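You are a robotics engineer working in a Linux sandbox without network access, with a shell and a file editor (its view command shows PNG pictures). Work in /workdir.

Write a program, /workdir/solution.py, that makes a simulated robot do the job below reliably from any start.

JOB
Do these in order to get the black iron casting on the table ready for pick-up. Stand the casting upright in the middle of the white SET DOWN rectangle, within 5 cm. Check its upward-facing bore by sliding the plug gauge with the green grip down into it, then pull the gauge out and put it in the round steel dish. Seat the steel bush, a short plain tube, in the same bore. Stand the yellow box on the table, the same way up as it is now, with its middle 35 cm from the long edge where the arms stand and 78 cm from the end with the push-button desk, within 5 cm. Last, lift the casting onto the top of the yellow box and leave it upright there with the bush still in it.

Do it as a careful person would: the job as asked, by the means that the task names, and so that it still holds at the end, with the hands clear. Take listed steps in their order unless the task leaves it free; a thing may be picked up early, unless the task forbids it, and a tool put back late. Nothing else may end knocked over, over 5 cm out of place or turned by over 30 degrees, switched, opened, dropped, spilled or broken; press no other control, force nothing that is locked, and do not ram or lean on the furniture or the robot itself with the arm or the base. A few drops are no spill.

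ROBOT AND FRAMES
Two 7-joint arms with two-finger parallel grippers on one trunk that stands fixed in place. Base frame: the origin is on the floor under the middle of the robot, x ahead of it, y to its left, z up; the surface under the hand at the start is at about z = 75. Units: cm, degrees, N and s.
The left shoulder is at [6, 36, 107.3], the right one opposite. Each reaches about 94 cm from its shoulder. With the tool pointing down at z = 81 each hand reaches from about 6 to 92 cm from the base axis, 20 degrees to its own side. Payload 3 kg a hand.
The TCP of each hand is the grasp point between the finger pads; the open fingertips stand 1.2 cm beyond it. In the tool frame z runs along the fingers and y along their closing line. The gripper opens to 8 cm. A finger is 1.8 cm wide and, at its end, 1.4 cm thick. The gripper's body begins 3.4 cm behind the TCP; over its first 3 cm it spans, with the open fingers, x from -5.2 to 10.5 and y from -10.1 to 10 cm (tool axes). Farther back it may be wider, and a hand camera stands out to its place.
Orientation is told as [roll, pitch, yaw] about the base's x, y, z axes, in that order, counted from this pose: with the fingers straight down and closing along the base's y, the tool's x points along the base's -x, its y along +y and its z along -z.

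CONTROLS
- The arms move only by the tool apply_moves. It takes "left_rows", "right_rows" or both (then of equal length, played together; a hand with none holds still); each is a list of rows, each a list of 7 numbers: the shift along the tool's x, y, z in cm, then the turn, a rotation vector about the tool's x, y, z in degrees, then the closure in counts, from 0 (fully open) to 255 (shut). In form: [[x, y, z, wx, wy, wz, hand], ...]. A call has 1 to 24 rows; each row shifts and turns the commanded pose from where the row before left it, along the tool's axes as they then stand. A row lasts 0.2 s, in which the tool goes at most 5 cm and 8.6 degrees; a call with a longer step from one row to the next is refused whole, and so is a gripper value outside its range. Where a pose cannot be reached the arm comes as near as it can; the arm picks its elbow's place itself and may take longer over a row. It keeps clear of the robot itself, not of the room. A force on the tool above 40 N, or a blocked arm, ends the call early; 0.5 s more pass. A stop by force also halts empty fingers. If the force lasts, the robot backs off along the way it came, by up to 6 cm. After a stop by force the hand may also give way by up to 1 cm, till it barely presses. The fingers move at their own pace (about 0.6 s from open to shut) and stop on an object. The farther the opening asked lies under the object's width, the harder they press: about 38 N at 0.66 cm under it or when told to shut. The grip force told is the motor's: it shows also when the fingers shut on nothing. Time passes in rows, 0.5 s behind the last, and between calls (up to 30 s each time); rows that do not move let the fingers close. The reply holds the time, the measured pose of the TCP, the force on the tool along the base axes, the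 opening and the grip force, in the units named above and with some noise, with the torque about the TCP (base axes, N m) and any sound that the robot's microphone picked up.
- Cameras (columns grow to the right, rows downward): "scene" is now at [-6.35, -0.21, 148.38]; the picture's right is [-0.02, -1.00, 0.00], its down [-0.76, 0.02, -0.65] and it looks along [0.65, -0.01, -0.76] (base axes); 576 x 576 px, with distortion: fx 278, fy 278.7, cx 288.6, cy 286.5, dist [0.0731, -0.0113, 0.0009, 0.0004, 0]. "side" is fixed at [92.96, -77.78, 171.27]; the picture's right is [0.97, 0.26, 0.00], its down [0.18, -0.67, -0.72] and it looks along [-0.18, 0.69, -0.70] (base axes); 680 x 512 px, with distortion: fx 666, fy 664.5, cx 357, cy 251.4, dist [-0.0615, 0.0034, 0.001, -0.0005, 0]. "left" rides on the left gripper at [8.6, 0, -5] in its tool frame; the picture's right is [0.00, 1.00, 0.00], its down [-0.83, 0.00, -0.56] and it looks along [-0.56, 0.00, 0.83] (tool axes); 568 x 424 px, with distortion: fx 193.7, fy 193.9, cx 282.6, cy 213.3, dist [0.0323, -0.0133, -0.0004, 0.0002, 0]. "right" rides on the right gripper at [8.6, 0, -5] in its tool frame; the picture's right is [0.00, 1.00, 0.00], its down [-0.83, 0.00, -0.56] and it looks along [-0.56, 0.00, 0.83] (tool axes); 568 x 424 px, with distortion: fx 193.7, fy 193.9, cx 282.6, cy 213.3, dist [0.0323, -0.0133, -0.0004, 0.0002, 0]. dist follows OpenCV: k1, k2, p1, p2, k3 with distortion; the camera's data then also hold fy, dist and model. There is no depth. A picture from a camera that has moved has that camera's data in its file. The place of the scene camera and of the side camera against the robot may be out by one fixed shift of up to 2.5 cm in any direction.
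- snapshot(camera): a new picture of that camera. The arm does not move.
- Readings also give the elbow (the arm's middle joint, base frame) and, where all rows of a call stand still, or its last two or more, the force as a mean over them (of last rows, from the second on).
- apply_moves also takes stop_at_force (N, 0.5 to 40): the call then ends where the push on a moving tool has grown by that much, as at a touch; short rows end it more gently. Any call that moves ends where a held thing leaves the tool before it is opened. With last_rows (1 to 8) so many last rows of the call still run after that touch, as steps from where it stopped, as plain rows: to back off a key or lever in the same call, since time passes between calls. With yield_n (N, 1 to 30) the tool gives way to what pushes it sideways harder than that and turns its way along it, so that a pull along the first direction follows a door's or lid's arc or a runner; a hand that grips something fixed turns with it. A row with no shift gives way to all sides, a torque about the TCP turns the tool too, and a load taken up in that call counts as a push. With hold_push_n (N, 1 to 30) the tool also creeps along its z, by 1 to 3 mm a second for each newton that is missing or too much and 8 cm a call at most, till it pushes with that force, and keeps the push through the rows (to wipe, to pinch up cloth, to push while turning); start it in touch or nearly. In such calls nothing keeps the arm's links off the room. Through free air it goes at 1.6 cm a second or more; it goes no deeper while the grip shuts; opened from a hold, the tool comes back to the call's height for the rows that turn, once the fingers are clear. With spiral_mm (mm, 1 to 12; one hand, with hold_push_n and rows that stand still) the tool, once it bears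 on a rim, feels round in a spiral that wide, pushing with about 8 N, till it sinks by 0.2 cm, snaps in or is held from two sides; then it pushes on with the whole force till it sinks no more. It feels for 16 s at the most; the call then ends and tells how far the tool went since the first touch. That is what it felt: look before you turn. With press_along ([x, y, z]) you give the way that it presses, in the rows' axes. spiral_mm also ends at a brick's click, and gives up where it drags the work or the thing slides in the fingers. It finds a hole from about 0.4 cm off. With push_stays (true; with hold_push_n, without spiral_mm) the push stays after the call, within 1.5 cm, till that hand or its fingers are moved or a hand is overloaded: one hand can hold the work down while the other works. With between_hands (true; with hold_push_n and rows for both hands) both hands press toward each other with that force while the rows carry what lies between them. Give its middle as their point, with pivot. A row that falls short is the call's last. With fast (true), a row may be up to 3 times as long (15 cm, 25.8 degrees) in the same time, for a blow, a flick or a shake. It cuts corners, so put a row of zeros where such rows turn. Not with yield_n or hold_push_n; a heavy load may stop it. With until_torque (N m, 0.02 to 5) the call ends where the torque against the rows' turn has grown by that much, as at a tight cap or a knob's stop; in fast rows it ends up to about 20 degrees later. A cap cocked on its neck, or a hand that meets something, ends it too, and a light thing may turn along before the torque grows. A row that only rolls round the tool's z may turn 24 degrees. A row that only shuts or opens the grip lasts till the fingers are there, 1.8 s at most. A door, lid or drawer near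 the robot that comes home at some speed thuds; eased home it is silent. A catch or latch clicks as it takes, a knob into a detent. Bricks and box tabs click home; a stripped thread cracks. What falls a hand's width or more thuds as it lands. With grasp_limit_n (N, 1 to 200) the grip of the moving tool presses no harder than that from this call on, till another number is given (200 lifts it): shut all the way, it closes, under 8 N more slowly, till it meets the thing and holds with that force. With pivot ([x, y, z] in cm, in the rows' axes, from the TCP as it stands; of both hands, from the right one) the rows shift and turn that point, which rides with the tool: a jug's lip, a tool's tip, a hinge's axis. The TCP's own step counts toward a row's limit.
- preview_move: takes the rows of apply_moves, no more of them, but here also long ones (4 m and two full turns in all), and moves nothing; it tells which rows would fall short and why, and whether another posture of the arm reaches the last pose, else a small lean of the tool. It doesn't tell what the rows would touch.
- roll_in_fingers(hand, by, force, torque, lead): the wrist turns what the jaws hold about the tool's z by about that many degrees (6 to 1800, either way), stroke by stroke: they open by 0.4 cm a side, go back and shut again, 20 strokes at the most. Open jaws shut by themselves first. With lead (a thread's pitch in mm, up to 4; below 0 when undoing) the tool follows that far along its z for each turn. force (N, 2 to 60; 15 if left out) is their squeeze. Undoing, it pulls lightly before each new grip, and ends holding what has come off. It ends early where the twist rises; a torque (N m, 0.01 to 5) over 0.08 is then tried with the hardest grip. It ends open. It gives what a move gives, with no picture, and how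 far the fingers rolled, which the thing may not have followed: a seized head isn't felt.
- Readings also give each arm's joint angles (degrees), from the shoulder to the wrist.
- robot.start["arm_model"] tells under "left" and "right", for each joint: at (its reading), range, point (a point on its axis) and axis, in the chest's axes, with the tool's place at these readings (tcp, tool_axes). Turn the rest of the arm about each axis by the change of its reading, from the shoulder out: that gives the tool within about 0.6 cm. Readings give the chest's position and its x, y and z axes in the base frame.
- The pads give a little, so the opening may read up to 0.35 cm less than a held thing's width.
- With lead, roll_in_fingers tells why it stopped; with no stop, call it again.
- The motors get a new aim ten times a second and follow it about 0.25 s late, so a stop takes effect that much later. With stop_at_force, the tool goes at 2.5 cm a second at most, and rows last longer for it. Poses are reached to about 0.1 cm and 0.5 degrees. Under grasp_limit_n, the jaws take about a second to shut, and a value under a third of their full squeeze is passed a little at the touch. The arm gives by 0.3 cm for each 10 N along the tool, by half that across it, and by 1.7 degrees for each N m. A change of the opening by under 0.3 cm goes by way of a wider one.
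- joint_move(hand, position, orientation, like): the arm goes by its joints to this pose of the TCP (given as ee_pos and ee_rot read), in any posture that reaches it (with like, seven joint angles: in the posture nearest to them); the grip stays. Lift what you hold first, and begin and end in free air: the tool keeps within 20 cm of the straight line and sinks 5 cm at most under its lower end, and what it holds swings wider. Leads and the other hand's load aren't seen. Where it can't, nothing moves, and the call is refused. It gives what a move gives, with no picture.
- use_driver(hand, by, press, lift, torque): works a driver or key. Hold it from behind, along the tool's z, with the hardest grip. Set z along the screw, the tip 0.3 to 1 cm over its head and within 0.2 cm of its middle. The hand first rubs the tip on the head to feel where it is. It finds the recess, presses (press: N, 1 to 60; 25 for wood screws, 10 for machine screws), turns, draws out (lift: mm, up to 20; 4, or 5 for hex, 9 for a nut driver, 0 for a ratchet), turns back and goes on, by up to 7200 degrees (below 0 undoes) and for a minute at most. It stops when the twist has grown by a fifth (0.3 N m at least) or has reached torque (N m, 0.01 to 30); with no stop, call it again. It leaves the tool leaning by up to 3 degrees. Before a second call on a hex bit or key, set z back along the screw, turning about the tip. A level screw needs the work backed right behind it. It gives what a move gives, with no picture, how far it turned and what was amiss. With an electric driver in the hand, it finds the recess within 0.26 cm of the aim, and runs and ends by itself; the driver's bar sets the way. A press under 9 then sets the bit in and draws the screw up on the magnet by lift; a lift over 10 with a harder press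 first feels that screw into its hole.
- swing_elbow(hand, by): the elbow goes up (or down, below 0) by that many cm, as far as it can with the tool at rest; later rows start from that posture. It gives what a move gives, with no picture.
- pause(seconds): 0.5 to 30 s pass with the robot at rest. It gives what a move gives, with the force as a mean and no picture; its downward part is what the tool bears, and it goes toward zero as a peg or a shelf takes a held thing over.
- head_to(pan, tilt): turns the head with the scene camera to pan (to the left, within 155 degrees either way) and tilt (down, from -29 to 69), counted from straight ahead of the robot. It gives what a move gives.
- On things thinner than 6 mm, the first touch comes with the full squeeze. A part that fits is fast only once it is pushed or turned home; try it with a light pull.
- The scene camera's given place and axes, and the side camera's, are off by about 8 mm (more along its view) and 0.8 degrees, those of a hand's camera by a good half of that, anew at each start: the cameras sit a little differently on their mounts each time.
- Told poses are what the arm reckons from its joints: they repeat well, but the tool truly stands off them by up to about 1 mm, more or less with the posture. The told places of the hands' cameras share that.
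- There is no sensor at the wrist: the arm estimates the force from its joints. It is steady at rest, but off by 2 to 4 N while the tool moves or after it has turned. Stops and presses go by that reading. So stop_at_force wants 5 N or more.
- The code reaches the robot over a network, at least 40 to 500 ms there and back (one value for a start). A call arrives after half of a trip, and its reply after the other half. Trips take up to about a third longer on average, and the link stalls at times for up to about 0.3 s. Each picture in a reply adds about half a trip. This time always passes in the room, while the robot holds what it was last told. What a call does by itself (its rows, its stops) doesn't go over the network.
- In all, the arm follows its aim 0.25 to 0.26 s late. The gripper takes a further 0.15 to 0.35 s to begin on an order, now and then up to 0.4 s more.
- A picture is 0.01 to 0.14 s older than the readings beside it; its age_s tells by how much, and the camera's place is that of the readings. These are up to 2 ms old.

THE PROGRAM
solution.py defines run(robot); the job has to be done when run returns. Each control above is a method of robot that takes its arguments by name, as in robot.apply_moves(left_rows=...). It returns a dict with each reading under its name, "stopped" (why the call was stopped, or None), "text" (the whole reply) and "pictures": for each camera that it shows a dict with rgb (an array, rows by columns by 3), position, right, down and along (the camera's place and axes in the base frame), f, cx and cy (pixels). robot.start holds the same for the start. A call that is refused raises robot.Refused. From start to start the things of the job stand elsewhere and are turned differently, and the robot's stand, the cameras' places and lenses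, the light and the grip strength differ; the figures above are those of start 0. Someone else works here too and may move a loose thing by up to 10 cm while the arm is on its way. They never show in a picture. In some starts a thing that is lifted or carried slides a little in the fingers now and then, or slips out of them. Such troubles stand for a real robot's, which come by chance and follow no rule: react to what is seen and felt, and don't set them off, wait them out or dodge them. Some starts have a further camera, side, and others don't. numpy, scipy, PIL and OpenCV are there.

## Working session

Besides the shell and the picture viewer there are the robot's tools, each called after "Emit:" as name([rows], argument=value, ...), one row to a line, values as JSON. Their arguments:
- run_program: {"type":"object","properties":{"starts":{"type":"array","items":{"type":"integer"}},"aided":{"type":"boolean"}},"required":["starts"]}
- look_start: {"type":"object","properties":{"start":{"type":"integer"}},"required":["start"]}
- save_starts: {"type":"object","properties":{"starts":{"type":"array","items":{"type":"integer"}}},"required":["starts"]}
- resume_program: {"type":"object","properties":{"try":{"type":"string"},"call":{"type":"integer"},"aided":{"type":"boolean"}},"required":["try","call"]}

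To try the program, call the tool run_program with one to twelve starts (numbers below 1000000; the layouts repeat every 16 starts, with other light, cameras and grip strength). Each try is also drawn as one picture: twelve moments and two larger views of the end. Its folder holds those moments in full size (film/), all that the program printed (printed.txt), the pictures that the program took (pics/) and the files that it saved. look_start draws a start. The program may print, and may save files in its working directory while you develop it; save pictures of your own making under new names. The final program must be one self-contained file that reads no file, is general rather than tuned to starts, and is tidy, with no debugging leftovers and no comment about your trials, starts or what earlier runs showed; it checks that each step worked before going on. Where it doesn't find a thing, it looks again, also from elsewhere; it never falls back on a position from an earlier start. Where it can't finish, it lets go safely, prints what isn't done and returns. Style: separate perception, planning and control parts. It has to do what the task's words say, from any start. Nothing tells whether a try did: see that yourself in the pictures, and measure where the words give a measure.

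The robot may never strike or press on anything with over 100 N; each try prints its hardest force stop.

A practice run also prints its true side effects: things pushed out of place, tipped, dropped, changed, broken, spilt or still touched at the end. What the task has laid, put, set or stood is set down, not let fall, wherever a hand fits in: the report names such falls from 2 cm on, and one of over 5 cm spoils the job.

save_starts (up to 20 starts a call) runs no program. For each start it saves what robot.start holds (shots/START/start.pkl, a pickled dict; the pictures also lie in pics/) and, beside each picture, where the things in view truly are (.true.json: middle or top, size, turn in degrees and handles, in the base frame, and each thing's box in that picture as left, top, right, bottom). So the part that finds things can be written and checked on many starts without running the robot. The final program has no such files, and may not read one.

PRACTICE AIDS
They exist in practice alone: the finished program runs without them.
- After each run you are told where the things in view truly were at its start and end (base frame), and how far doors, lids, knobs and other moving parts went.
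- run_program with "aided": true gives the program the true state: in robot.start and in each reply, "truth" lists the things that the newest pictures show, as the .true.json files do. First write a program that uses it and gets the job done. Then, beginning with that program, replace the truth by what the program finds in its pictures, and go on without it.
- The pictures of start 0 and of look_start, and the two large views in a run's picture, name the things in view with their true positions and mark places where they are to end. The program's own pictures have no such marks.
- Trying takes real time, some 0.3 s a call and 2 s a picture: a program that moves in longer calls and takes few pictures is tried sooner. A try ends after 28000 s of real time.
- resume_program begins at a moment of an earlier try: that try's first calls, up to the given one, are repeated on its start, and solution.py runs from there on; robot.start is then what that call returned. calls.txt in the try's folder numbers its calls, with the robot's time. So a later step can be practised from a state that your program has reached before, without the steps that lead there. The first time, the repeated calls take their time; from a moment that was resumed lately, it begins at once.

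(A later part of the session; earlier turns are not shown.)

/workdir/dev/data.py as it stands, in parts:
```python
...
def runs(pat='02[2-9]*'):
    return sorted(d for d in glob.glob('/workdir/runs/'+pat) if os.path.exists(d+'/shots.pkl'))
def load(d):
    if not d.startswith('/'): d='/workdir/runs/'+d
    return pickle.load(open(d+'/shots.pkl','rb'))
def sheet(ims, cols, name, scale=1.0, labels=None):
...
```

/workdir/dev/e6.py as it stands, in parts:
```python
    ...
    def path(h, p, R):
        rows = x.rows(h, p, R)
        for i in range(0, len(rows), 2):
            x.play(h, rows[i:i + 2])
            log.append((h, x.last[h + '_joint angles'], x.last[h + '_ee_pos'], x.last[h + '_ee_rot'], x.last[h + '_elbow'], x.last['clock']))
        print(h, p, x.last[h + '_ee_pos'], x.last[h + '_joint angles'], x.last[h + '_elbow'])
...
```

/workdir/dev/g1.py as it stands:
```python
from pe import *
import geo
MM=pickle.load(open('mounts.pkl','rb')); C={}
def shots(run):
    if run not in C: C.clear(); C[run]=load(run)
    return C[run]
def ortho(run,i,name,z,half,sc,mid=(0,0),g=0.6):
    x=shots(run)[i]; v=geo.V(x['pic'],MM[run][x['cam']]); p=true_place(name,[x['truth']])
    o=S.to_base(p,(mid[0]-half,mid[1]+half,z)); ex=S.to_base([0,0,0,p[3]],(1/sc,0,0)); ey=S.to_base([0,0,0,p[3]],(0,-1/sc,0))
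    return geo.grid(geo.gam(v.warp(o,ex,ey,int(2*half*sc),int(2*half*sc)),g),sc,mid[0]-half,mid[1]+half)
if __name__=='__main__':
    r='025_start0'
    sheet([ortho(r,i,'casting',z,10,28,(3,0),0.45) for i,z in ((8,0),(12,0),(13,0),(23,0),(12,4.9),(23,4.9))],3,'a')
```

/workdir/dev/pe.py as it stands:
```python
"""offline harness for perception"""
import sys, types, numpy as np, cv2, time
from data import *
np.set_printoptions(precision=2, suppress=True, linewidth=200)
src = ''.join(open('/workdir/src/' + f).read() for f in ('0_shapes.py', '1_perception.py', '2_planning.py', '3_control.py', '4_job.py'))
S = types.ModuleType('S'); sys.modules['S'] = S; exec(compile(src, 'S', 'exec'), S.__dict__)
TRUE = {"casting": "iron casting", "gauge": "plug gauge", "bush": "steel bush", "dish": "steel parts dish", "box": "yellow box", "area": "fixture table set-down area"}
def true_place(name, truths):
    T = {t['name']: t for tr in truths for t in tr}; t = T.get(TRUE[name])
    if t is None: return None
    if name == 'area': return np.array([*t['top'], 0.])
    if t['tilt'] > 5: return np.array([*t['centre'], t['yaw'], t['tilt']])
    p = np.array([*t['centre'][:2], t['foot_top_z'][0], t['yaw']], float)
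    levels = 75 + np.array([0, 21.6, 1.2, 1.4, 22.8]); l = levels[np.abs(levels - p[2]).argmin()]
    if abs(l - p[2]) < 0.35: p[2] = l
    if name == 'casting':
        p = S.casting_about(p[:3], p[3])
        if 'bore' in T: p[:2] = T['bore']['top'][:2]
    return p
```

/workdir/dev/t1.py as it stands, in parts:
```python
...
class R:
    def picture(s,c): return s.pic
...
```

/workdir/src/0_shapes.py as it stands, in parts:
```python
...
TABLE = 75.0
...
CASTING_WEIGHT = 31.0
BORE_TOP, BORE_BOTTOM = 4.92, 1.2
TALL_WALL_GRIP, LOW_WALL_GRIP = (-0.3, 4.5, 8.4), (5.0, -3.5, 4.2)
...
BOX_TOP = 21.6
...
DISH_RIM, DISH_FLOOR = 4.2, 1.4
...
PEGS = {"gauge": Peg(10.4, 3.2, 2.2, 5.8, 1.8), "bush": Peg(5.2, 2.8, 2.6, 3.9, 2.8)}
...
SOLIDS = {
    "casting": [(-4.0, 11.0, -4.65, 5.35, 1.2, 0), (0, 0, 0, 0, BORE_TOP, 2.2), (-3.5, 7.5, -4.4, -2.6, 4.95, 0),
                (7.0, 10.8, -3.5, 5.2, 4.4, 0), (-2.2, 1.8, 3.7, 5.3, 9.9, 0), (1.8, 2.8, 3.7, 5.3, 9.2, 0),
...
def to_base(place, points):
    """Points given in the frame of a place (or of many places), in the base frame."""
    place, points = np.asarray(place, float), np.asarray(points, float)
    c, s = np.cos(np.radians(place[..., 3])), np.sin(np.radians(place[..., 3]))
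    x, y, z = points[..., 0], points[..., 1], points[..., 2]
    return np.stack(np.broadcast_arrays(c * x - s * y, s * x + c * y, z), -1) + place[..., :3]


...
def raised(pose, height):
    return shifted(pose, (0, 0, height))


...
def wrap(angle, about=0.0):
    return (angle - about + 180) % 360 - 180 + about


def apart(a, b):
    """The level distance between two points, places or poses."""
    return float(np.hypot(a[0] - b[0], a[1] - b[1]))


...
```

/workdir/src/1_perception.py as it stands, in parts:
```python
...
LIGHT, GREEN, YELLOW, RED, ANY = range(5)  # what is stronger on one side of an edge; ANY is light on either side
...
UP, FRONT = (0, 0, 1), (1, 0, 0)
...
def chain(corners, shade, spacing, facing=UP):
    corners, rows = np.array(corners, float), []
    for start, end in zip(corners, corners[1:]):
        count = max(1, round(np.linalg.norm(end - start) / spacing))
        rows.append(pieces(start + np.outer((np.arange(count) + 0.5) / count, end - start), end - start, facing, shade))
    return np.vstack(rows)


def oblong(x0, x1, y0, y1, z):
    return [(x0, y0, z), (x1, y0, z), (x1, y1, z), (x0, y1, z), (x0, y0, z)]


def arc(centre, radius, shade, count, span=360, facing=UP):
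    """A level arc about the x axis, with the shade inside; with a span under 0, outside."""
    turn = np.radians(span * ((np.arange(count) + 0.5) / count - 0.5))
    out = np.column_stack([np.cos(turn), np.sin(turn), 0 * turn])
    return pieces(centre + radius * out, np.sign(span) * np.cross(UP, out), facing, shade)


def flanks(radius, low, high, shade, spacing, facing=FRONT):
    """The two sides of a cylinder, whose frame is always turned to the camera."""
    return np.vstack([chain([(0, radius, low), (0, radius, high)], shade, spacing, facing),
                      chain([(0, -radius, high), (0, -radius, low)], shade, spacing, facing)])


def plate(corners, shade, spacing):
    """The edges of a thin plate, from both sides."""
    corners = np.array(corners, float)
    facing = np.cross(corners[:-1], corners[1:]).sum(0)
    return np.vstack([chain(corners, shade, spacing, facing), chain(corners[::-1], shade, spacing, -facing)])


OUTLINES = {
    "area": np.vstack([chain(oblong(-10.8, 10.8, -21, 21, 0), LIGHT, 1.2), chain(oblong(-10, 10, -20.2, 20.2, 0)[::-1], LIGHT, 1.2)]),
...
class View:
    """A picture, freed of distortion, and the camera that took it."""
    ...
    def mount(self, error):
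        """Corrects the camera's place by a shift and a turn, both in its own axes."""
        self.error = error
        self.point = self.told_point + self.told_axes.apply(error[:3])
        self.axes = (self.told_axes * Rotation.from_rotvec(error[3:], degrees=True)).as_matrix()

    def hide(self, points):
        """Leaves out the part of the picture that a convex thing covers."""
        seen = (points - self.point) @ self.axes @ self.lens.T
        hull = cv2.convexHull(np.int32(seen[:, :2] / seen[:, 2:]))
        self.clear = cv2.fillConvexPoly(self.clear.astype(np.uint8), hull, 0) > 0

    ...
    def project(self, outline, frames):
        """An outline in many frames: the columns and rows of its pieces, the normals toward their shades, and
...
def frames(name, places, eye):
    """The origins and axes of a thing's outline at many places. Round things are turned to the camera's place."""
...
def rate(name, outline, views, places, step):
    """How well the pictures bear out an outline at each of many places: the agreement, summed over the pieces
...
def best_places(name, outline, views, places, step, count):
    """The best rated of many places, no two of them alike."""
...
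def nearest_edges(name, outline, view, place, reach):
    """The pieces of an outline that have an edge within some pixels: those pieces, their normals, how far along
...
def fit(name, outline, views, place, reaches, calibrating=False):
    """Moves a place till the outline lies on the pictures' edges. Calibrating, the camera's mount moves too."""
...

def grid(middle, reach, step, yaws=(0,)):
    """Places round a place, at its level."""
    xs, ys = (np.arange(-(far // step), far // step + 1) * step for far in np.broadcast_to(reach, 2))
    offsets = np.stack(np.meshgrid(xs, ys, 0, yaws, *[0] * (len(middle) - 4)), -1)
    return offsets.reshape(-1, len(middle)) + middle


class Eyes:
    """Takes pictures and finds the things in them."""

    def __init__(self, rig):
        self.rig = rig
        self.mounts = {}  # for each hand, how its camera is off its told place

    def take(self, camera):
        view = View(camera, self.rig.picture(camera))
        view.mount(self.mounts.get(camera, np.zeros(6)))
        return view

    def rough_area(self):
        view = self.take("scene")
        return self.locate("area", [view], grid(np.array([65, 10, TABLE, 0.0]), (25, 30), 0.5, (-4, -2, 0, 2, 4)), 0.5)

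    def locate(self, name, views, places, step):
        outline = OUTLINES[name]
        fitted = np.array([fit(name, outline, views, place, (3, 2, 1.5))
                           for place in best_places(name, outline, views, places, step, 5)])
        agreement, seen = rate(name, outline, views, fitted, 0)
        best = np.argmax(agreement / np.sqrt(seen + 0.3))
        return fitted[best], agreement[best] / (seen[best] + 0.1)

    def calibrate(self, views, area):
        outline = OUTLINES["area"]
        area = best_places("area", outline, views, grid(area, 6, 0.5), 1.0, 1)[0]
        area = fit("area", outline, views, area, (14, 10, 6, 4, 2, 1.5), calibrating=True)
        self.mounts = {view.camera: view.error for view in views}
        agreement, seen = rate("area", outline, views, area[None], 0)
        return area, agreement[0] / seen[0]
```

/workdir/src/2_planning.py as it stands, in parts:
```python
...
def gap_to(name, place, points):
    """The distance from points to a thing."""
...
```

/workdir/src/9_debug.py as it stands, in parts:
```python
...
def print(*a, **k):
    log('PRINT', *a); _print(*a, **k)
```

View /workdir/v/a.png

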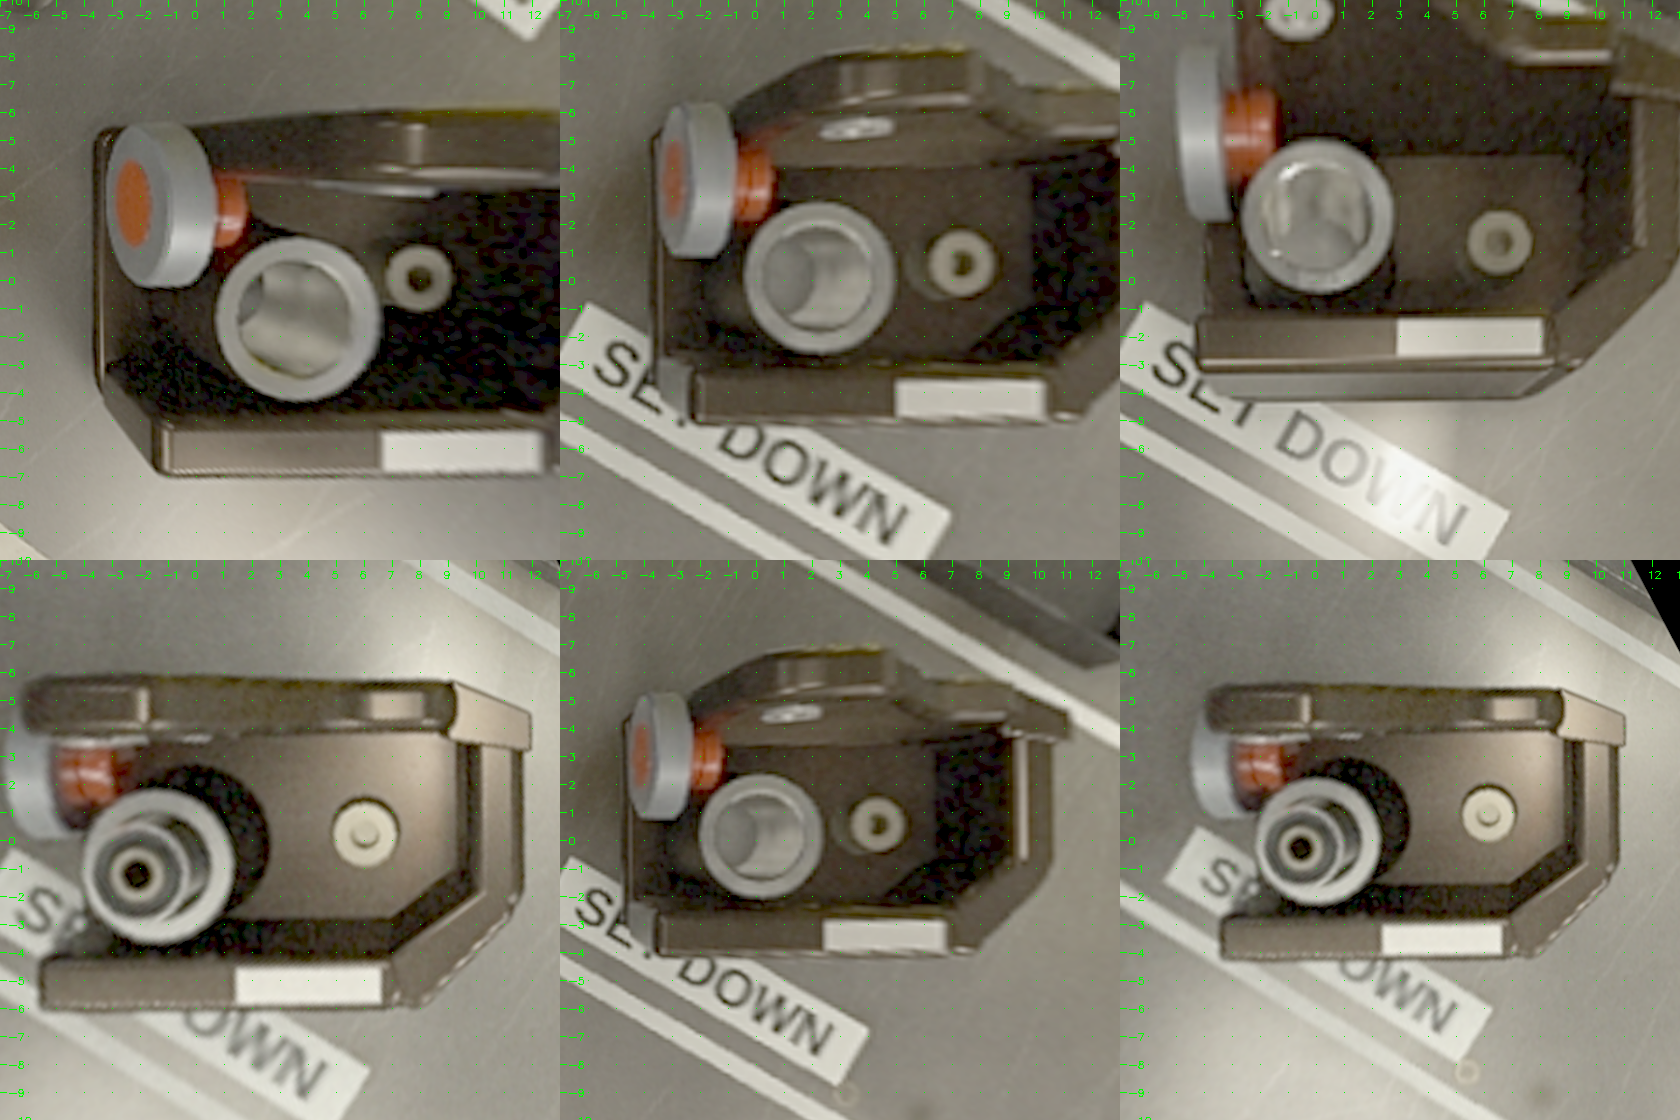

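```bash
cd /workdir/dev && python - <<'E'
from g1 import *
r='025_start0'
ims=[ortho(r,i,'box',z,15,18,(0,0),1.3) for i,z in ((25,21.6),(28,21.6),(29,21.6),(27,21.6),(27,0),(26,0))]
ims+=[ortho(r,20,'bush',5.2,3,90),ortho(r,21,'bush',5.2,3,90),ortho(r,23,'bush',5.2,3,90)]
sheet(ims,3,'a')
E
```

```text
(no output)
```

View /workdir/v/a.png

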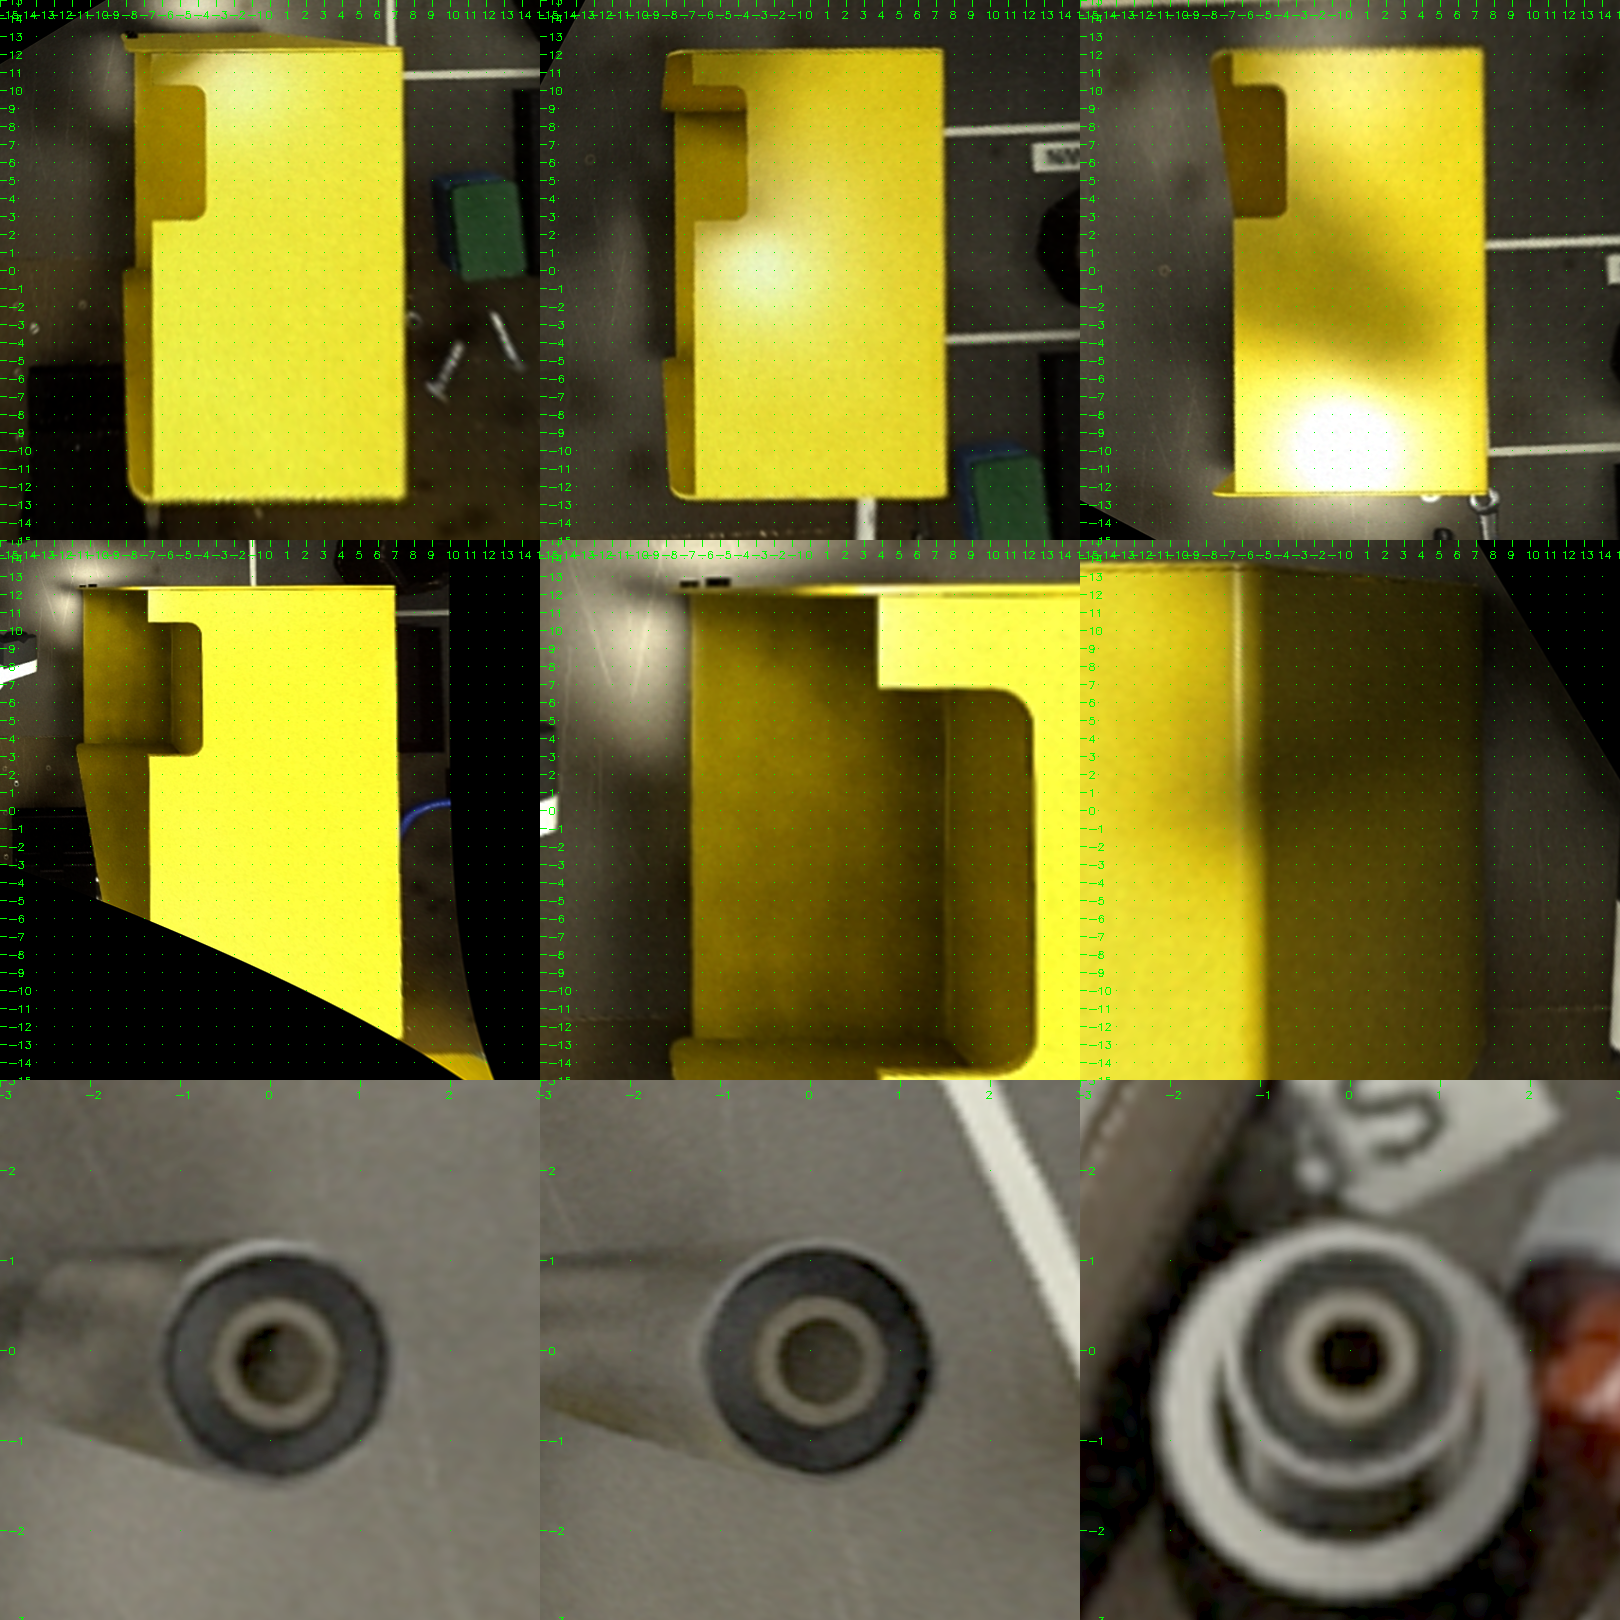

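```bash
cd /workdir && python - <<'E'
p='src/1_perception.py'; s=open(p).read()
old=s[s.index('OUTLINES = {'):s.index('ROUND = ')]
new='''def box_outline():
    (x0, x1, y), z = (-7.7, 7.55, 12.4), BOX_TOP - 0.1
    top = oblong(-6.55, x1, -y, y, z)[:4] + [(-6.55, 10.3, z), (-3.6, 10.3, z), (-3.6, 2.9, z), (-6.55, 2.9, z), (-6.55, -y, z)]
    walls = [oblong(x0, x1, -y, y, 0), [(x1, y, 0), (x1, y, z), (x1, -y, z), (x1, -y, 0), (x1, y, 0)]]
    walls += [[(x0, end, 0), (x1, end, 0), (x1, end, z), (x0, end, z), (x0, end, 0)] for end in (-y, y)]
    return np.vstack([chain(top, LIGHT, 1.2), chain(top, YELLOW, 4)] + [plate(wall, YELLOW, 4) for wall in walls])


def gauge_outline():
    rows = [arc((0, 0, 10.4), 1.6, ANY, 16), flanks(1.6, 9.0, 10.4, ANY, 0.7), arc((0, 0, 9.0), 1.6, ANY, 6, 160, FRONT),
            flanks(1.5, 0, 2.6, ANY, 0.9), arc((0, 0, 2.6), 1.5, ANY, 6, 200, FRONT), arc((0, 0, 0), 1.5, ANY, 6, 160, FRONT)]
    return np.vstack(rows + [flanks(0.92, z, z + 1, GREEN, 0.33, (8.5 - z, 0, -1.6)) for z in (3, 4, 5, 6, 7)])


def bush_outline():
    top = (0, 0, 5.2)
    return np.vstack([arc(top, 0.45, LIGHT, 8, -360), arc(top, 0.72, LIGHT, 12), arc(top, 1.2, LIGHT, 16, -360),
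                      flanks(1.4, 0, 5.2, ANY, 0.65), arc((0, 0, 0), 1.4, ANY, 6, 160, FRONT)])


RING = np.vstack([arc((0, 0, BORE_TOP), 2.17, LIGHT, 24)])
OUTLINES = {
    "area": np.vstack([chain(oblong(-10.8, 10.8, -21, 21, 0), LIGHT, 1.2), chain(oblong(-10, 10, -20.2, 20.2, 0)[::-1], LIGHT, 1.2)]),
    "casting": np.vstack([arc((0, 0, BORE_TOP), 2.17, LIGHT, 36), arc((0, 0, BORE_TOP), 1.55, ANY, 12),
                          chain(oblong(2.3, 6.55, -4.1, -3.02, 4.95), LIGHT, 0.35), arc((5.9, 0.4, 1.7), 1.1, LIGHT, 10)]),
    "dish": np.vstack([arc((0, 0, DISH_RIM), 7.5, ANY, 40), arc((0, 0, DISH_FLOOR), 6.25, ANY, 32)]),
    "box": box_outline(), "gauge": gauge_outline(), "bush": bush_outline(),
}
'''
s=s.replace(old,new)
open(p,'w').write(s)
E
cd dev && cat > t2.py <<'E'
"""fit from the true place: errors and quality, by kind of look"""
from pe import *
import collections
MM=pickle.load(open(sys.argv[1] if len(sys.argv)>1 else 'mounts.pkl','rb'))
def looks(s):
    """(kind, name, indices)"""
    i=0; out=[]
    while i<len(s):
        x=s[i]; c=x['caller']; st=x['step']
        if st=='survey':
            j=i
            while j<len(s) and s[j]['step']=='survey' and j-i<8: j+=1
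            out+=[('survey',n,list(range(i,j))) for n in ('box','casting','dish','gauge','bush')]; i=j; continue
        peg={'check_bore':'gauge','gauge_to_dish':'gauge','seat_bush':'bush'}.get(st)
        if 'look' in c:
            name='box' if 'draw_box' in c else 'casting' if 'let_go' not in c else peg
            j=i+1+(i+1<len(s) and s[i+1]['caller']==c)
            if name: out.append(('look',name,list(range(i,j))))
            i=j; continue
        if 'reach_walls' in c: out.append(('walls','casting',[i]))
        elif 'reach_peg' in c and peg: out.append(('reach',peg,[i]))
        elif 'bring' in c: out.append(('bring','dish' if st=='gauge_to_dish' else 'casting',[i]))
        elif 'draw_box' in c: out.append(('glance','box',[i]))
        i+=1
    return out
def view(run,x):
    v=S.View(x['cam'],x['pic']); v.mount(MM[run][x['cam']])
    if 'bring' in x['caller']:
        peg='bush' if x['step']=='seat_bush' else 'gauge'; t=true_place(peg,[x['truth']])
        if t is not None and len(t)==4:
            v.hide(S.to_base(t,[(1.8*np.cos(a),1.8*np.sin(a),z) for a in np.arange(0,6.3,0.5) for z in (-0.3,S.PEGS[peg].length)]))
    return v
if __name__=='__main__':
    res=collections.defaultdict(list)
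    for d in runs('02[2-9]*'):
        run=os.path.basename(d); s=load(d); V={}
        if run not in MM: continue
        for kind,name,ids in looks(s[:60]):
            t=true_place(name,[s[i]['truth'] for i in ids])
            if t is None or len(t)>4: continue
            V={i:V.get(i) or view(run,s[i]) for i in ids}; vs=list(V.values())
            o=S.OUTLINES[name]; p=S.fit(name,o,vs,t,(4,2,1.5)); a,n=S.rate(name,o,vs,p[None],0)
            e=p-t; et=S.to_base([0,0,0,-s[ids[0]]['pose'][3]],[*e[:2],0])
            res[kind,name].append((*et[:2],e[3] if name not in S.ROUND else 0,a[0]/(n[0]+0.1),n[0],run,ids[0]))
    for k,r in sorted(res.items()):
        a=np.array([x[:5] for x in r]); w=np.hypot(a[:,0],a[:,1]).argmax(); lo=a[:,3].argmin()
        print(k,len(r),'mean',a[:,:3].mean(0),'sd',a[:,:3].std(0),'max',np.abs(a[:,:3]).max(0),r[w][5:],'q',np.percentile(a[:,3],[0,10,50]),r[lo][5:],'seen',np.percentile(a[:,4],[0,50]))
E
time python t2.py
```

```text
('bring', 'casting') 35 mean [0.08 0.   0.22] sd [0.09 0.08 0.92] max [0.26 0.19 3.27] ('022_start13', 24) q [0.4  0.45 0.8 ] ('025_start12', 24) seen [0.5  0.77]
('bring', 'dish') 21 mean [ 0.05 -0.01  0.  ] sd [0.1  0.06 0.  ] max [0.2  0.15 0.  ] ('025_start0', 17) q [0.57 0.58 0.63] ('023_start15', 17) seen [0.81 0.83]
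('glance', 'box') 19 mean [-0.05 -0.03 -0.07] sd [0.14 0.09 0.41] max [0.31 0.21 0.95] ('022_start9', 30) q [0.09 0.2  0.23] ('022_start13', 30) seen [0.33 0.54]
('look', 'box') 38 mean [-0.03 -0.01  0.06] sd [0.13 0.16 0.42] max [0.3  0.35 0.83] ('025_start8', 25) q [0.31 0.34 0.4 ] ('022_start3', 8) seen [1.07 1.09]
('look', 'bush') 8 mean [-0.04 -0.02  0.  ] sd [0.04 0.1  0.  ] max [0.12 0.16 0.  ] ('025_start1', 38) q [0.54 0.62 0.75] ('025_start1', 38) seen [1.68 1.69]
('look', 'casting') 41 mean [0.02 0.01 0.27] sd [0.08 0.1  0.61] max [0.23 0.38 1.69] ('022_start13', 20) q [0.   0.54 0.84] ('022_start11', 20) seen [0. 2.]
('look', 'gauge') 13 mean [ 0.03 -0.01  0.  ] sd [0.06 0.08 0.  ] max [0.14 0.17 0.  ] ('025_start10', 23) q [0.26 0.36 0.4 ] ('025_start6', 18) seen [1.09 1.14]
('reach', 'bush') 22 mean [0.05 0.02 0.  ] sd [0.12 0.11 0.  ] max [0.28 0.22 0.  ] ('025_start6', 21) q [0.06 0.61 0.73] ('024_start14', 21) seen [0.93 0.98]
('reach', 'gauge') 30 mean [0.07 0.02 0.  ] sd [0.08 0.09 0.  ] max [0.22 0.18 0.  ] ('023_start15', 15) q [0.26 0.41 0.51] ('025_start6', 14) seen [0.57 0.72]
('survey', 'box') 74 mean [ 0.04 -0.11 -0.18] sd [0.12 0.25 0.72] max [0.45 0.6  2.57] ('023_start15', 20) q [0.   0.3  0.36] ('022_start14', 12) seen [0.   0.23]
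('survey', 'bush') 64 mean [-0.02 -0.02  0.  ] sd [0.08 0.11 0.  ] max [0.35 0.53 0.  ] ('022_start13', 39) q [-0.03  0.    0.58] ('025_start1', 49) seen [0.   5.14]
('survey', 'casting') 74 mean [-0.01 -0.02  0.35] sd [0.08 0.07 0.47] max [0.27 0.2  1.27] ('025_start8', 0) q [0.   0.   0.79] ('022_start11', 51) seen [0.   6.15]
('survey', 'dish') 74 mean [0.05 0.01 0.  ] sd [0.06 0.1  0.  ] max [0.2 0.3 0. ] ('022_start13', 0) q [0.56 0.6  0.66] ('022_start7', 39) seen [1.81 5.13]
('survey', 'gauge') 74 mean [ 0.02 -0.03  0.  ] sd [0.07 0.08 0.  ] max [0.26 0.3  0.  ] ('025_start6', 34) q [0.4  0.42 0.5 ] ('022_start12', 52) seen [1.27 4.25]
('walls', 'casting') 160 mean [ 0.16 -0.01  0.03] sd [0.15 0.08 0.7 ] max [0.67 0.2  1.98] ('023_start15', 10) q [0.23 0.58 0.74] ('025_start6', 10) seen [0.93 1.  ]
real	0m31.205s
user	0m31.105s
sys	0m2.422s
```

```bash
cd /workdir/dev && cat > t3.py <<'E'
"""model refinement: for groups of pieces, the best offsets (x,y,z,scale) over all runs with the thing's place fitted"""
from t2 import *
O=S
groups={'casting':{'ring':S.arc((0,0,4.92),2.17,0,36),'inner':S.arc((0,0,4.92),1.55,4,24),'pad':S.chain(S.oblong(2.3,6.55,-4.1,-3.02,4.95),0,0.35),'washer':S.arc((5.9,0.4,1.7),1.1,0,16)},
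 'gauge':{'head':S.arc((0,0,10.4),1.6,4,24),'green':S.flanks(0.92,3,7,1,0.33),'plug':S.flanks(1.5,0,2.6,4,0.5)},
 'bush':{'hole':S.arc((0,0,5.2),0.45,0,12,-360),'sleeve':S.arc((0,0,5.2),0.72,0,12),'dark':S.arc((0,0,5.2),1.2,0,16,-360),'fl':S.flanks(1.4,0,5.2,4,0.5)},
 'dish':{'rim':S.arc((0,0,4.2),7.5,4,40),'floor':S.arc((0,0,1.4),6.25,4,32)},
 'box':{'top':S.OUTLINES['box'][S.OUTLINES['box'][:,9]==0]}}
A=collections.defaultdict(list)
for d in runs('02[3-9]*'):
    run=os.path.basename(d); s=load(d); V={}
    for kind,name,ids in looks(s[:36]):
        t=true_place(name,[s[i]['truth'] for i in ids])
        if t is None or len(t)>4: continue
        V={i:V.get(i) or view(run,s[i]) for i in ids}
        for g,o in groups[name].items():
            for v in V.values():
                f,nu,nv,e,c=S.nearest_edges(name,o,v,t,3)
                if not len(f): continue
                def miss(f):
                    u,w=v.project(f,S.frames(name,t[None],v.point))[:2]; return u[0]*nu+w[0]*nv-e
                m=miss(f); J=[]
                left=np.cross(f[:,6:9],f[:,3:6]); left/=np.linalg.norm(left,axis=1,keepdims=True)
                for dv in ((1,0,0),(0,1,0),(0,0,1),-left,np.cross((0,0,1),f[:,:3])*np.pi/180):
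                    h=f.copy(); h[:,:3]+=0.05*np.array(dv); J.append((miss(h)-m)/0.05)
                A[name,g,kind=='survey'].append(np.column_stack(J+[m,c]))
for k,a in sorted(A.items()):
    a=np.vstack(a); J,m,c=a[:,:5],a[:,5],a[:,6]; x=np.zeros(5)
    if k[1]!='top': J[:,4]=0
    for _ in range(10):
        w=c/(1+((m+J@x)/0.8)**2); x=-np.linalg.solve((J.T*w)@J+np.eye(5),(J.T*w)@m)
    print(k,len(a),'dx dy dz grow',x,'med',np.median(abs(m+J@x)).round(2),'clarity',c.mean().round(2))
E
time python t3.py
```

```text
('box', 'top', False) 3028 dx dy dz grow [ 0.09  0.01  0.06  0.04 -0.1 ] med 0.54 clarity 0.88
('box', 'top', True) 117 dx dy dz grow [ 0.18 -0.13  0.06  0.06  0.13] med 0.39 clarity 0.93
('bush', 'dark', False) 492 dx dy dz grow [-0.06  0.   -0.03 -0.   -0.  ] med 0.67 clarity 0.96
('bush', 'dark', True) 2226 dx dy dz grow [ 0.01  0.02  0.02  0.01 -0.  ] med 0.46 clarity 0.75
('bush', 'fl', False) 583 dx dy dz grow [ 0.03 -0.01  0.   -0.02 -0.  ] med 0.95 clarity 0.61
('bush', 'fl', True) 2550 dx dy dz grow [-0.23  0.01 -0.   -0.04 -0.  ] med 0.69 clarity 0.42
('bush', 'hole', False) 379 dx dy dz grow [-0.02 -0.01  0.01  0.04 -0.  ] med 0.72 clarity 0.96
('bush', 'hole', True) 1639 dx dy dz grow [-0.01  0.01 -0.06  0.09 -0.  ] med 0.45 clarity 0.76
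('bush', 'sleeve', False) 380 dx dy dz grow [-0.03 -0.    0.02  0.02 -0.  ] med 0.67 clarity 0.95
('bush', 'sleeve', True) 823 dx dy dz grow [ 0.06  0.02  0.08  0.02 -0.  ] med 0.48 clarity 0.78
('casting', 'inner', False) 2382 dx dy dz grow [-0.01  0.    0.03 -0.01 -0.  ] med 0.82 clarity 0.89
('casting', 'inner', True) 3118 dx dy dz grow [-0.02  0.04 -0.04 -0.02 -0.  ] med 0.65 clarity 0.77
('casting', 'pad', False) 3353 dx dy dz grow [-0.03  0.04  0.05  0.02 -0.  ] med 0.74 clarity 0.97
('casting', 'pad', True) 4268 dx dy dz grow [-0.01  0.09 -0.1   0.07 -0.  ] med 0.39 clarity 0.85
('casting', 'ring', False) 3601 dx dy dz grow [ 0.    0.02  0.13 -0.01 -0.  ] med 0.57 clarity 0.95
('casting', 'ring', True) 5075 dx dy dz grow [ 0.01  0.02 -0.02  0.07 -0.  ] med 0.42 clarity 0.86
('casting', 'washer', False) 1308 dx dy dz grow [ 0.09 -0.03  0.31 -0.07 -0.  ] med 0.63 clarity 0.93
('casting', 'washer', True) 2169 dx dy dz grow [ 0.11  0.04  0.28 -0.05 -0.  ] med 0.39 clarity 0.81
('dish', 'floor', False) 315 dx dy dz grow [ 0.17  0.    0.4  -0.11 -0.  ] med 0.71 clarity 0.86
('dish', 'floor', True) 4260 dx dy dz grow [-0.05 -0.   -0.21  0.08 -0.  ] med 0.67 clarity 0.73
('dish', 'rim', False) 417 dx dy dz grow [-0.09  0.   -0.05  0.01 -0.  ] med 0.6 clarity 0.84
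('dish', 'rim', True) 5203 dx dy dz grow [-0.01  0.02 -0.07  0.03 -0.  ] med 0.57 clarity 0.76
('gauge', 'green', False) 885 dx dy dz grow [-0.72 -0.04 -0.    0.02 -0.  ] med 0.72 clarity 0.52
('gauge', 'green', True) 2547 dx dy dz grow [-0.18 -0.    0.   -0.14 -0.  ] med 0.39 clarity 0.49
('gauge', 'head', False) 1154 dx dy dz grow [ 0.03 -0.03  0.05 -0.06 -0.  ] med 0.77 clarity 0.81
('gauge', 'head', True) 3197 dx dy dz grow [ 0.02 -0.   -0.05 -0.06 -0.  ] med 0.48 clarity 0.83
('gauge', 'plug', False) 448 dx dy dz grow [ 0.4  -0.05  0.   -0.02 -0.  ] med 0.71 clarity 0.39
('gauge', 'plug', True) 1159 dx dy dz grow [ 0.04  0.02 -0.    0.01 -0.  ] med 0.58 clarity 0.35
real	0m13.617s
user	0m13.817s
sys	0m1.188s
```

```bash
cd /workdir && sed -i 's/BORE_TOP, BORE_BOTTOM = 4.92, 1.2/BORE_TOP, BORE_BOTTOM = 5.0, 1.2/; s/(-3.5, 7.5, -4.4, -2.6, 4.95, 0)/(-3.5, 7.5, -4.4, -2.6, 5.0, 0)/' src/0_shapes.py && python - <<'E'
p='src/1_perception.py'; s=open(p).read()
s=s.replace('''(-7.7, 7.55, 12.4), BOX_TOP - 0.1
    top = oblong(-6.55, x1, -y, y, z)[:4] + [(-6.55, 10.3, z), (-3.6, 10.3, z), (-3.6, 2.9, z), (-6.55, 2.9, z), (-6.55, -y, z)]''','''(-7.7, 7.7, 12.4), BOX_TOP
    top = [(x, y, z) for x, y in ((-6.5, -y), (x1, -y), (x1, y), (-6.5, y), (-6.5, 10.3), (-3.5, 10.3), (-3.5, 2.9),
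                                  (-6.5, 2.9), (-6.5, -y))]''')
s=s.replace("arc((0, 0, 10.4), 1.6, ANY, 16), flanks(1.6, 9.0, 10.4, ANY, 0.7), arc((0, 0, 9.0), 1.6,","arc((0, 0, 10.4), 1.55, ANY, 16), flanks(1.55, 9.0, 10.4, ANY, 0.7), arc((0, 0, 9.0), 1.55,")
s=s.replace("flanks(0.92, z","flanks(0.88, z")
s=s.replace("oblong(2.3, 6.55, -4.1, -3.02, 4.95), LIGHT, 0.35), arc((5.9, 0.4, 1.7), 1.1, LIGHT, 10)","oblong(2.27, 6.55, -4.08, -2.95, BORE_TOP), LIGHT, 0.35), arc((6, 0.4, 2), 1.03, LIGHT, 10)")
s=s[:s.index('def grid(')]
s+='''def grid(middle, reach, step, yaws=(0,)):
    """Places round a place, at its level."""
    xs, ys = (np.arange(-round(far / step), round(far / step) + 1) * step for far in np.broadcast_to(reach, 2))
    offsets = np.stack(np.meshgrid(xs, ys, 0, yaws, *[0] * (len(middle) - 4)), -1)
    return offsets.reshape(-1, len(middle)) + middle


def locate(name, views, places, step, turn):
    """The sightings that come of narrowing down a grid of places, which has this step and turn between them."""
    outline = OUTLINES[name]
    if not len(places):
        return []
    if name == "casting":
        places = np.vstack([grid(place, step / 2, step / 2, np.arange(0, 360, turn))
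                            for place in best_places(name, RING, views, places, step, 24)])
    while step > 0.45:
        places = np.vstack([grid(place, step, step / 2, np.unique([-turn / 2, 0, turn / 2]))
                            for place in best_places(name, outline, views, places, step, 10)])
        step, turn = step / 2, turn / 2
    places = best_places(name, outline, views, places, step, 4)
    if name == "box":
        places += [place + (0, 0, 0, 180) for place in places[:2]]
    places = np.array([fit(name, outline, views, place, (4, 2, 1.5)) for place in places])
    return [Sighting(place, agreement / np.sqrt(seen + 0.3), agreement / (seen + 0.1))
            for place, agreement, seen in zip(places, *rate(name, outline, views, places, 0))]


@dataclass
class Sighting:
    place: np.ndarray
    evidence: float
    quality: float


SEARCH = {"box": (3.0, 12), "casting": (0.4, 6), "dish": (0.9, 0), "gauge": (0.6, 0), "bush": (0.3, 0)}


class Eyes:
    """Takes pictures and finds the things in them."""

    def __init__(self, rig):
        self.rig = rig
        self.mounts = {}  # for each hand, how its camera is off its told place

    def take(self, camera):
        view = View(camera, self.rig.picture(camera))
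        view.mount(self.mounts.get(camera, np.zeros(6)))
        return view

    def calibrate(self, views, area):
        outline = OUTLINES["area"]
        area = best_places("area", outline, views, grid(area, 6, 0.5), 1.0, 1)[0]
        area = fit("area", outline, views, area, (14, 10, 6, 4, 2, 1.5), calibrating=True)
        self.mounts = {view.camera: view.error for view in views}
        agreement, seen = rate("area", outline, views, area[None], 0)
        return area, agreement[0] / seen[0]

    def sightings(self, name, views, places, near=None, fallen=False):
        step, turn = (0.8, 18) if fallen else SEARCH[name]
        middle, reach = (to_base(places["area"], (-5, -20, 0)), (31, 61)) if near is None else (near, 12)
        yaws = np.arange(0, 180 if name == "bush" else 360, turn) if fallen or name == "box" else (0,)
        pose = (0, 90) if fallen else (0,)
        table = grid(np.array([*middle[:2], TABLE, *pose]), reach, step, yaws)
        for thing in ("box", "casting", "dish"):
            if name in PEGS and thing in places and places[thing][2] == TABLE:
                table = table[gap_to(thing, places[thing], table[:, :3]) > 0]
        groups = [table]
        if name == "casting" and "box" in places:
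            groups.append(grid(raised(places["box"], BOX_TOP), 14, step))
        if name in PEGS:
            groups.append(grid(np.array([*raised(places["dish"], DISH_FLOOR)[:3], *pose]), 4.5, step, yaws))
        if name in PEGS and not fallen:
            groups.append(np.vstack([grid(raised(places["casting"], foot), 0.3, 0.15) for foot in (BORE_BOTTOM, 2.2, 3.2, 4.2)]))
        found = []
        for group in groups:
            found += locate(name, views, group[np.abs(group[:, :2] - middle[:2]).max(1) < np.max(reach) + step], step, turn)
        return sorted(found, key=lambda sighting: -sighting.evidence)
'''
open(p,'w').write(s)
E
cd dev && cat > t4.py <<'E'
"""global and local search against the truth"""
from t2 import *
import t2
def job(d):
    run=os.path.basename(d); s=load(d); V={}; E=S.Eyes(None); out=[]; known={}
    for n in ('area','box','casting','dish','gauge','bush'): known[n]=true_place(n,[x['truth'] for x in s[:8]])
    for kind,name,ids in looks(s[:LIM]):
        tr=[s[i]['truth'] for i in ids]
        for n in ('box','casting','dish'):
            t=true_place(n,tr)
            if t is not None: known[n]=t[:4]
        t=true_place(name,tr)
        if t is None or len(t)>4 or (NAMES and name not in NAMES) or (kind=='survey' and t[2]>90): continue
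        V={i:V.get(i) or view(run,s[i]) for i in ids}; vs=list(V.values()); t0=time.time()
        f=E.sightings(name,vs,known,None if kind=='survey' else t+(1.1,-0.7,0,0))
        ok=lambda p: S.apart(p,t)<1 and abs(p[2]-t[2])<0.6 and (name in S.ROUND or abs(S.wrap(p[3]-t[3]))<5)
        good=[x for x in f if ok(x.place)]; bad=[x for x in f if S.apart(x.place,t)>2.5 or abs(p2(x,t))>20 and name not in S.ROUND]
        out.append((kind,name,run,ids[0],ok(f[0].place),*((good[0].evidence,good[0].quality) if good else (0,0)),*((bad[0].evidence,bad[0].quality) if bad else (0,0)),time.time()-t0,f[0].place-t))
    return out
p2=lambda x,t: S.wrap(x.place[3]-t[3])
PAT=os.environ.get('PAT','02[3-9]*'); LIM=int(os.environ.get('LIM',60)); NAMES=os.environ.get('NAMES','').split()
if __name__=='__main__':
    import multiprocessing as mp
    cv2.setNumThreads(1)
    res=collections.defaultdict(list)
    with mp.Pool(2) as P:
        for out in P.imap(job,[d for d in runs(PAT) if os.path.basename(d) in MM]):
            for r in out:
                res[r[:2]].append(r[4:10])
                if not r[4]: print('WRONG',r[:4],np.array(r[5:9]),r[10])
    for k,r in sorted(res.items()):
        a=np.array(r,float); g=a[a[:,1]>0]
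        print(k,len(a),'ok',int(a[:,0].sum()),'true ev',np.percentile(g[:,1],[0,10,50]),'q',np.percentile(g[:,2],[0,10,50]),'false ev',np.percentile(a[:,3],[50,90,100]),'q',np.percentile(a[:,4],[50,90,100]),'%.1fs'%a[:,5].mean())
E
export OMP_NUM_THREADS=1 OPENBLAS_NUM_THREADS=1; time PAT='025*' LIM=42 python t4.py
```

```text
WRONG ('survey', 'box', '025_start1', 0) [0.22 0.36 0.29 0.43] [  0.38  -0.14   0.   181.89]
WRONG ('glance', 'box', '025_start1', 10) [0.18 0.29 0.2  0.32] [  0.74   0.17   0.   183.31]
WRONG ('survey', 'box', '025_start1', 21) [0.18 0.37 0.22 0.38] [  0.06  -0.16   0.   180.16]
WRONG ('survey', 'box', '025_start12', 0) [0.13 0.31 0.16 0.32] [  0.05  -0.1    0.   180.31]
WRONG ('reach', 'bush', '025_start12', 20) [0.16 0.16 0.22 0.23] [  0.39   0.97   0.   -78.  ]
WRONG ('look', 'box', '025_start12', 27) [0.34 0.34 0.36 0.36] [  1.1    0.07   0.   180.44]
WRONG ('glance', 'box', '025_start12', 29) [0.18 0.25 0.2  0.28] [  1.18  -0.05   0.   179.97]
WRONG ('bring', 'casting', '025_start15', 22) [0.29 0.42 0.3  0.35] [  0.19  -0.03   0.   141.12]
WRONG ('survey', 'box', '025_start2', 0) [0.19 0.43 0.24 0.46] [  0.83  -0.17   0.   180.43]
WRONG ('bring', 'casting', '025_start2', 22) [0.   0.   0.32 0.47] [  8.76   0.41   0.   173.59]
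WRONG ('glance', 'box', '025_start2', 27) [0.14 0.23 0.15 0.25] [  1.39  -1.09   0.   172.83]
WRONG ('survey', 'box', '025_start6', 0) [0.21 0.32 0.32 0.43] [  0.87   0.01   0.   177.78]
WRONG ('reach', 'gauge', '025_start6', 14) [0.12 0.17 0.22 0.31] [ 2.89  2.45  0.   73.  ]
WRONG ('glance', 'box', '025_start6', 27) [0.2  0.28 0.2  0.29] [  1.19   0.01   0.   180.43]
WRONG ('glance', 'box', '025_start8', 27) [0.   0.   0.15 0.25] [ -0.06   1.21   0.   179.79]
('bring', 'casting') 15 ok 13 true ev [0.27 0.35 0.69] q [0.4  0.51 0.82] false ev [0.38 0.42 0.42] q [0.58 0.65 0.67] 0.1s
('bring', 'dish') 8 ok 8 true ev [0.46 0.49 0.52] q [0.52 0.56 0.59] false ev [0.16 0.2  0.24] q [0.19 0.23 0.28] 0.1s
('glance', 'box') 8 ok 3 true ev [0.14 0.15 0.18] q [0.23 0.24 0.29] false ev [0.19 0.21 0.22] q [0.28 0.32 0.32] 0.1s
('look', 'box') 17 ok 16 true ev [0.34 0.37 0.41] q [0.34 0.36 0.41] false ev [0.36 0.43 0.44] q [0.36 0.42 0.44] 0.2s
('look', 'bush') 7 ok 7 true ev [0.72 0.8  0.93] q [0.54 0.6  0.73] false ev [0.2  0.28 0.32] q [0.16 0.22 0.26] 0.1s
('look', 'casting') 8 ok 8 true ev [1.15 1.15 1.18] q [0.83 0.83 0.85] false ev [0.72 0.76 0.79] q [0.52 0.55 0.57] 0.1s
('look', 'gauge') 8 ok 8 true ev [0.29 0.36 0.43] q [0.29 0.35 0.42] false ev [0.17 0.2  0.21] q [0.15 0.2  0.21] 0.1s
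('reach', 'bush') 18 ok 17 true ev [0.16 0.62 0.7 ] q [0.16 0.65 0.73] false ev [0.16 0.25 0.33] q [0.22 0.3  0.35] 0.0s
('reach', 'gauge') 18 ok 17 true ev [0.12 0.34 0.44] q [0.17 0.44 0.55] false ev [0.15 0.23 0.25] q [0.19 0.28 0.32] 0.1s
('survey', 'box') 17 ok 12 true ev [0.11 0.13 0.22] q [0.3  0.31 0.37] false ev [0.26 0.4  0.45] q [0.33 0.45 0.5 ] 2.3s
('survey', 'bush') 10 ok 10 true ev [0.62 1.11 1.37] q [0.29 0.5  0.63] false ev [0.3  0.36 0.37] q [0.15 0.2  0.51] 1.3s
('survey', 'casting') 12 ok 12 true ev [1.53 1.53 2.05] q [0.69 0.75 0.84] false ev [1.18 1.27 1.31] q [0.5  0.54 0.64] 1.0s
('survey', 'dish') 17 ok 17 true ev [1.16 1.29 1.37] q [0.58 0.61 0.64] false ev [0.61 0.74 0.8 ] q [0.29 0.32 0.34] 0.4s
('survey', 'gauge') 17 ok 17 true ev [0.8  0.84 1.07] q [0.45 0.47 0.53] false ev [0.31 0.39 0.46] q [0.16 0.22 0.26] 0.7s
('walls', 'casting') 56 ok 56 true ev [0.47 0.54 0.7 ] q [0.51 0.57 0.73] false ev [0.45 0.53 0.56] q [0.48 0.57 0.76] 0.1s
real	0m50.804s
user	1m34.275s
sys	0m5.104s
```

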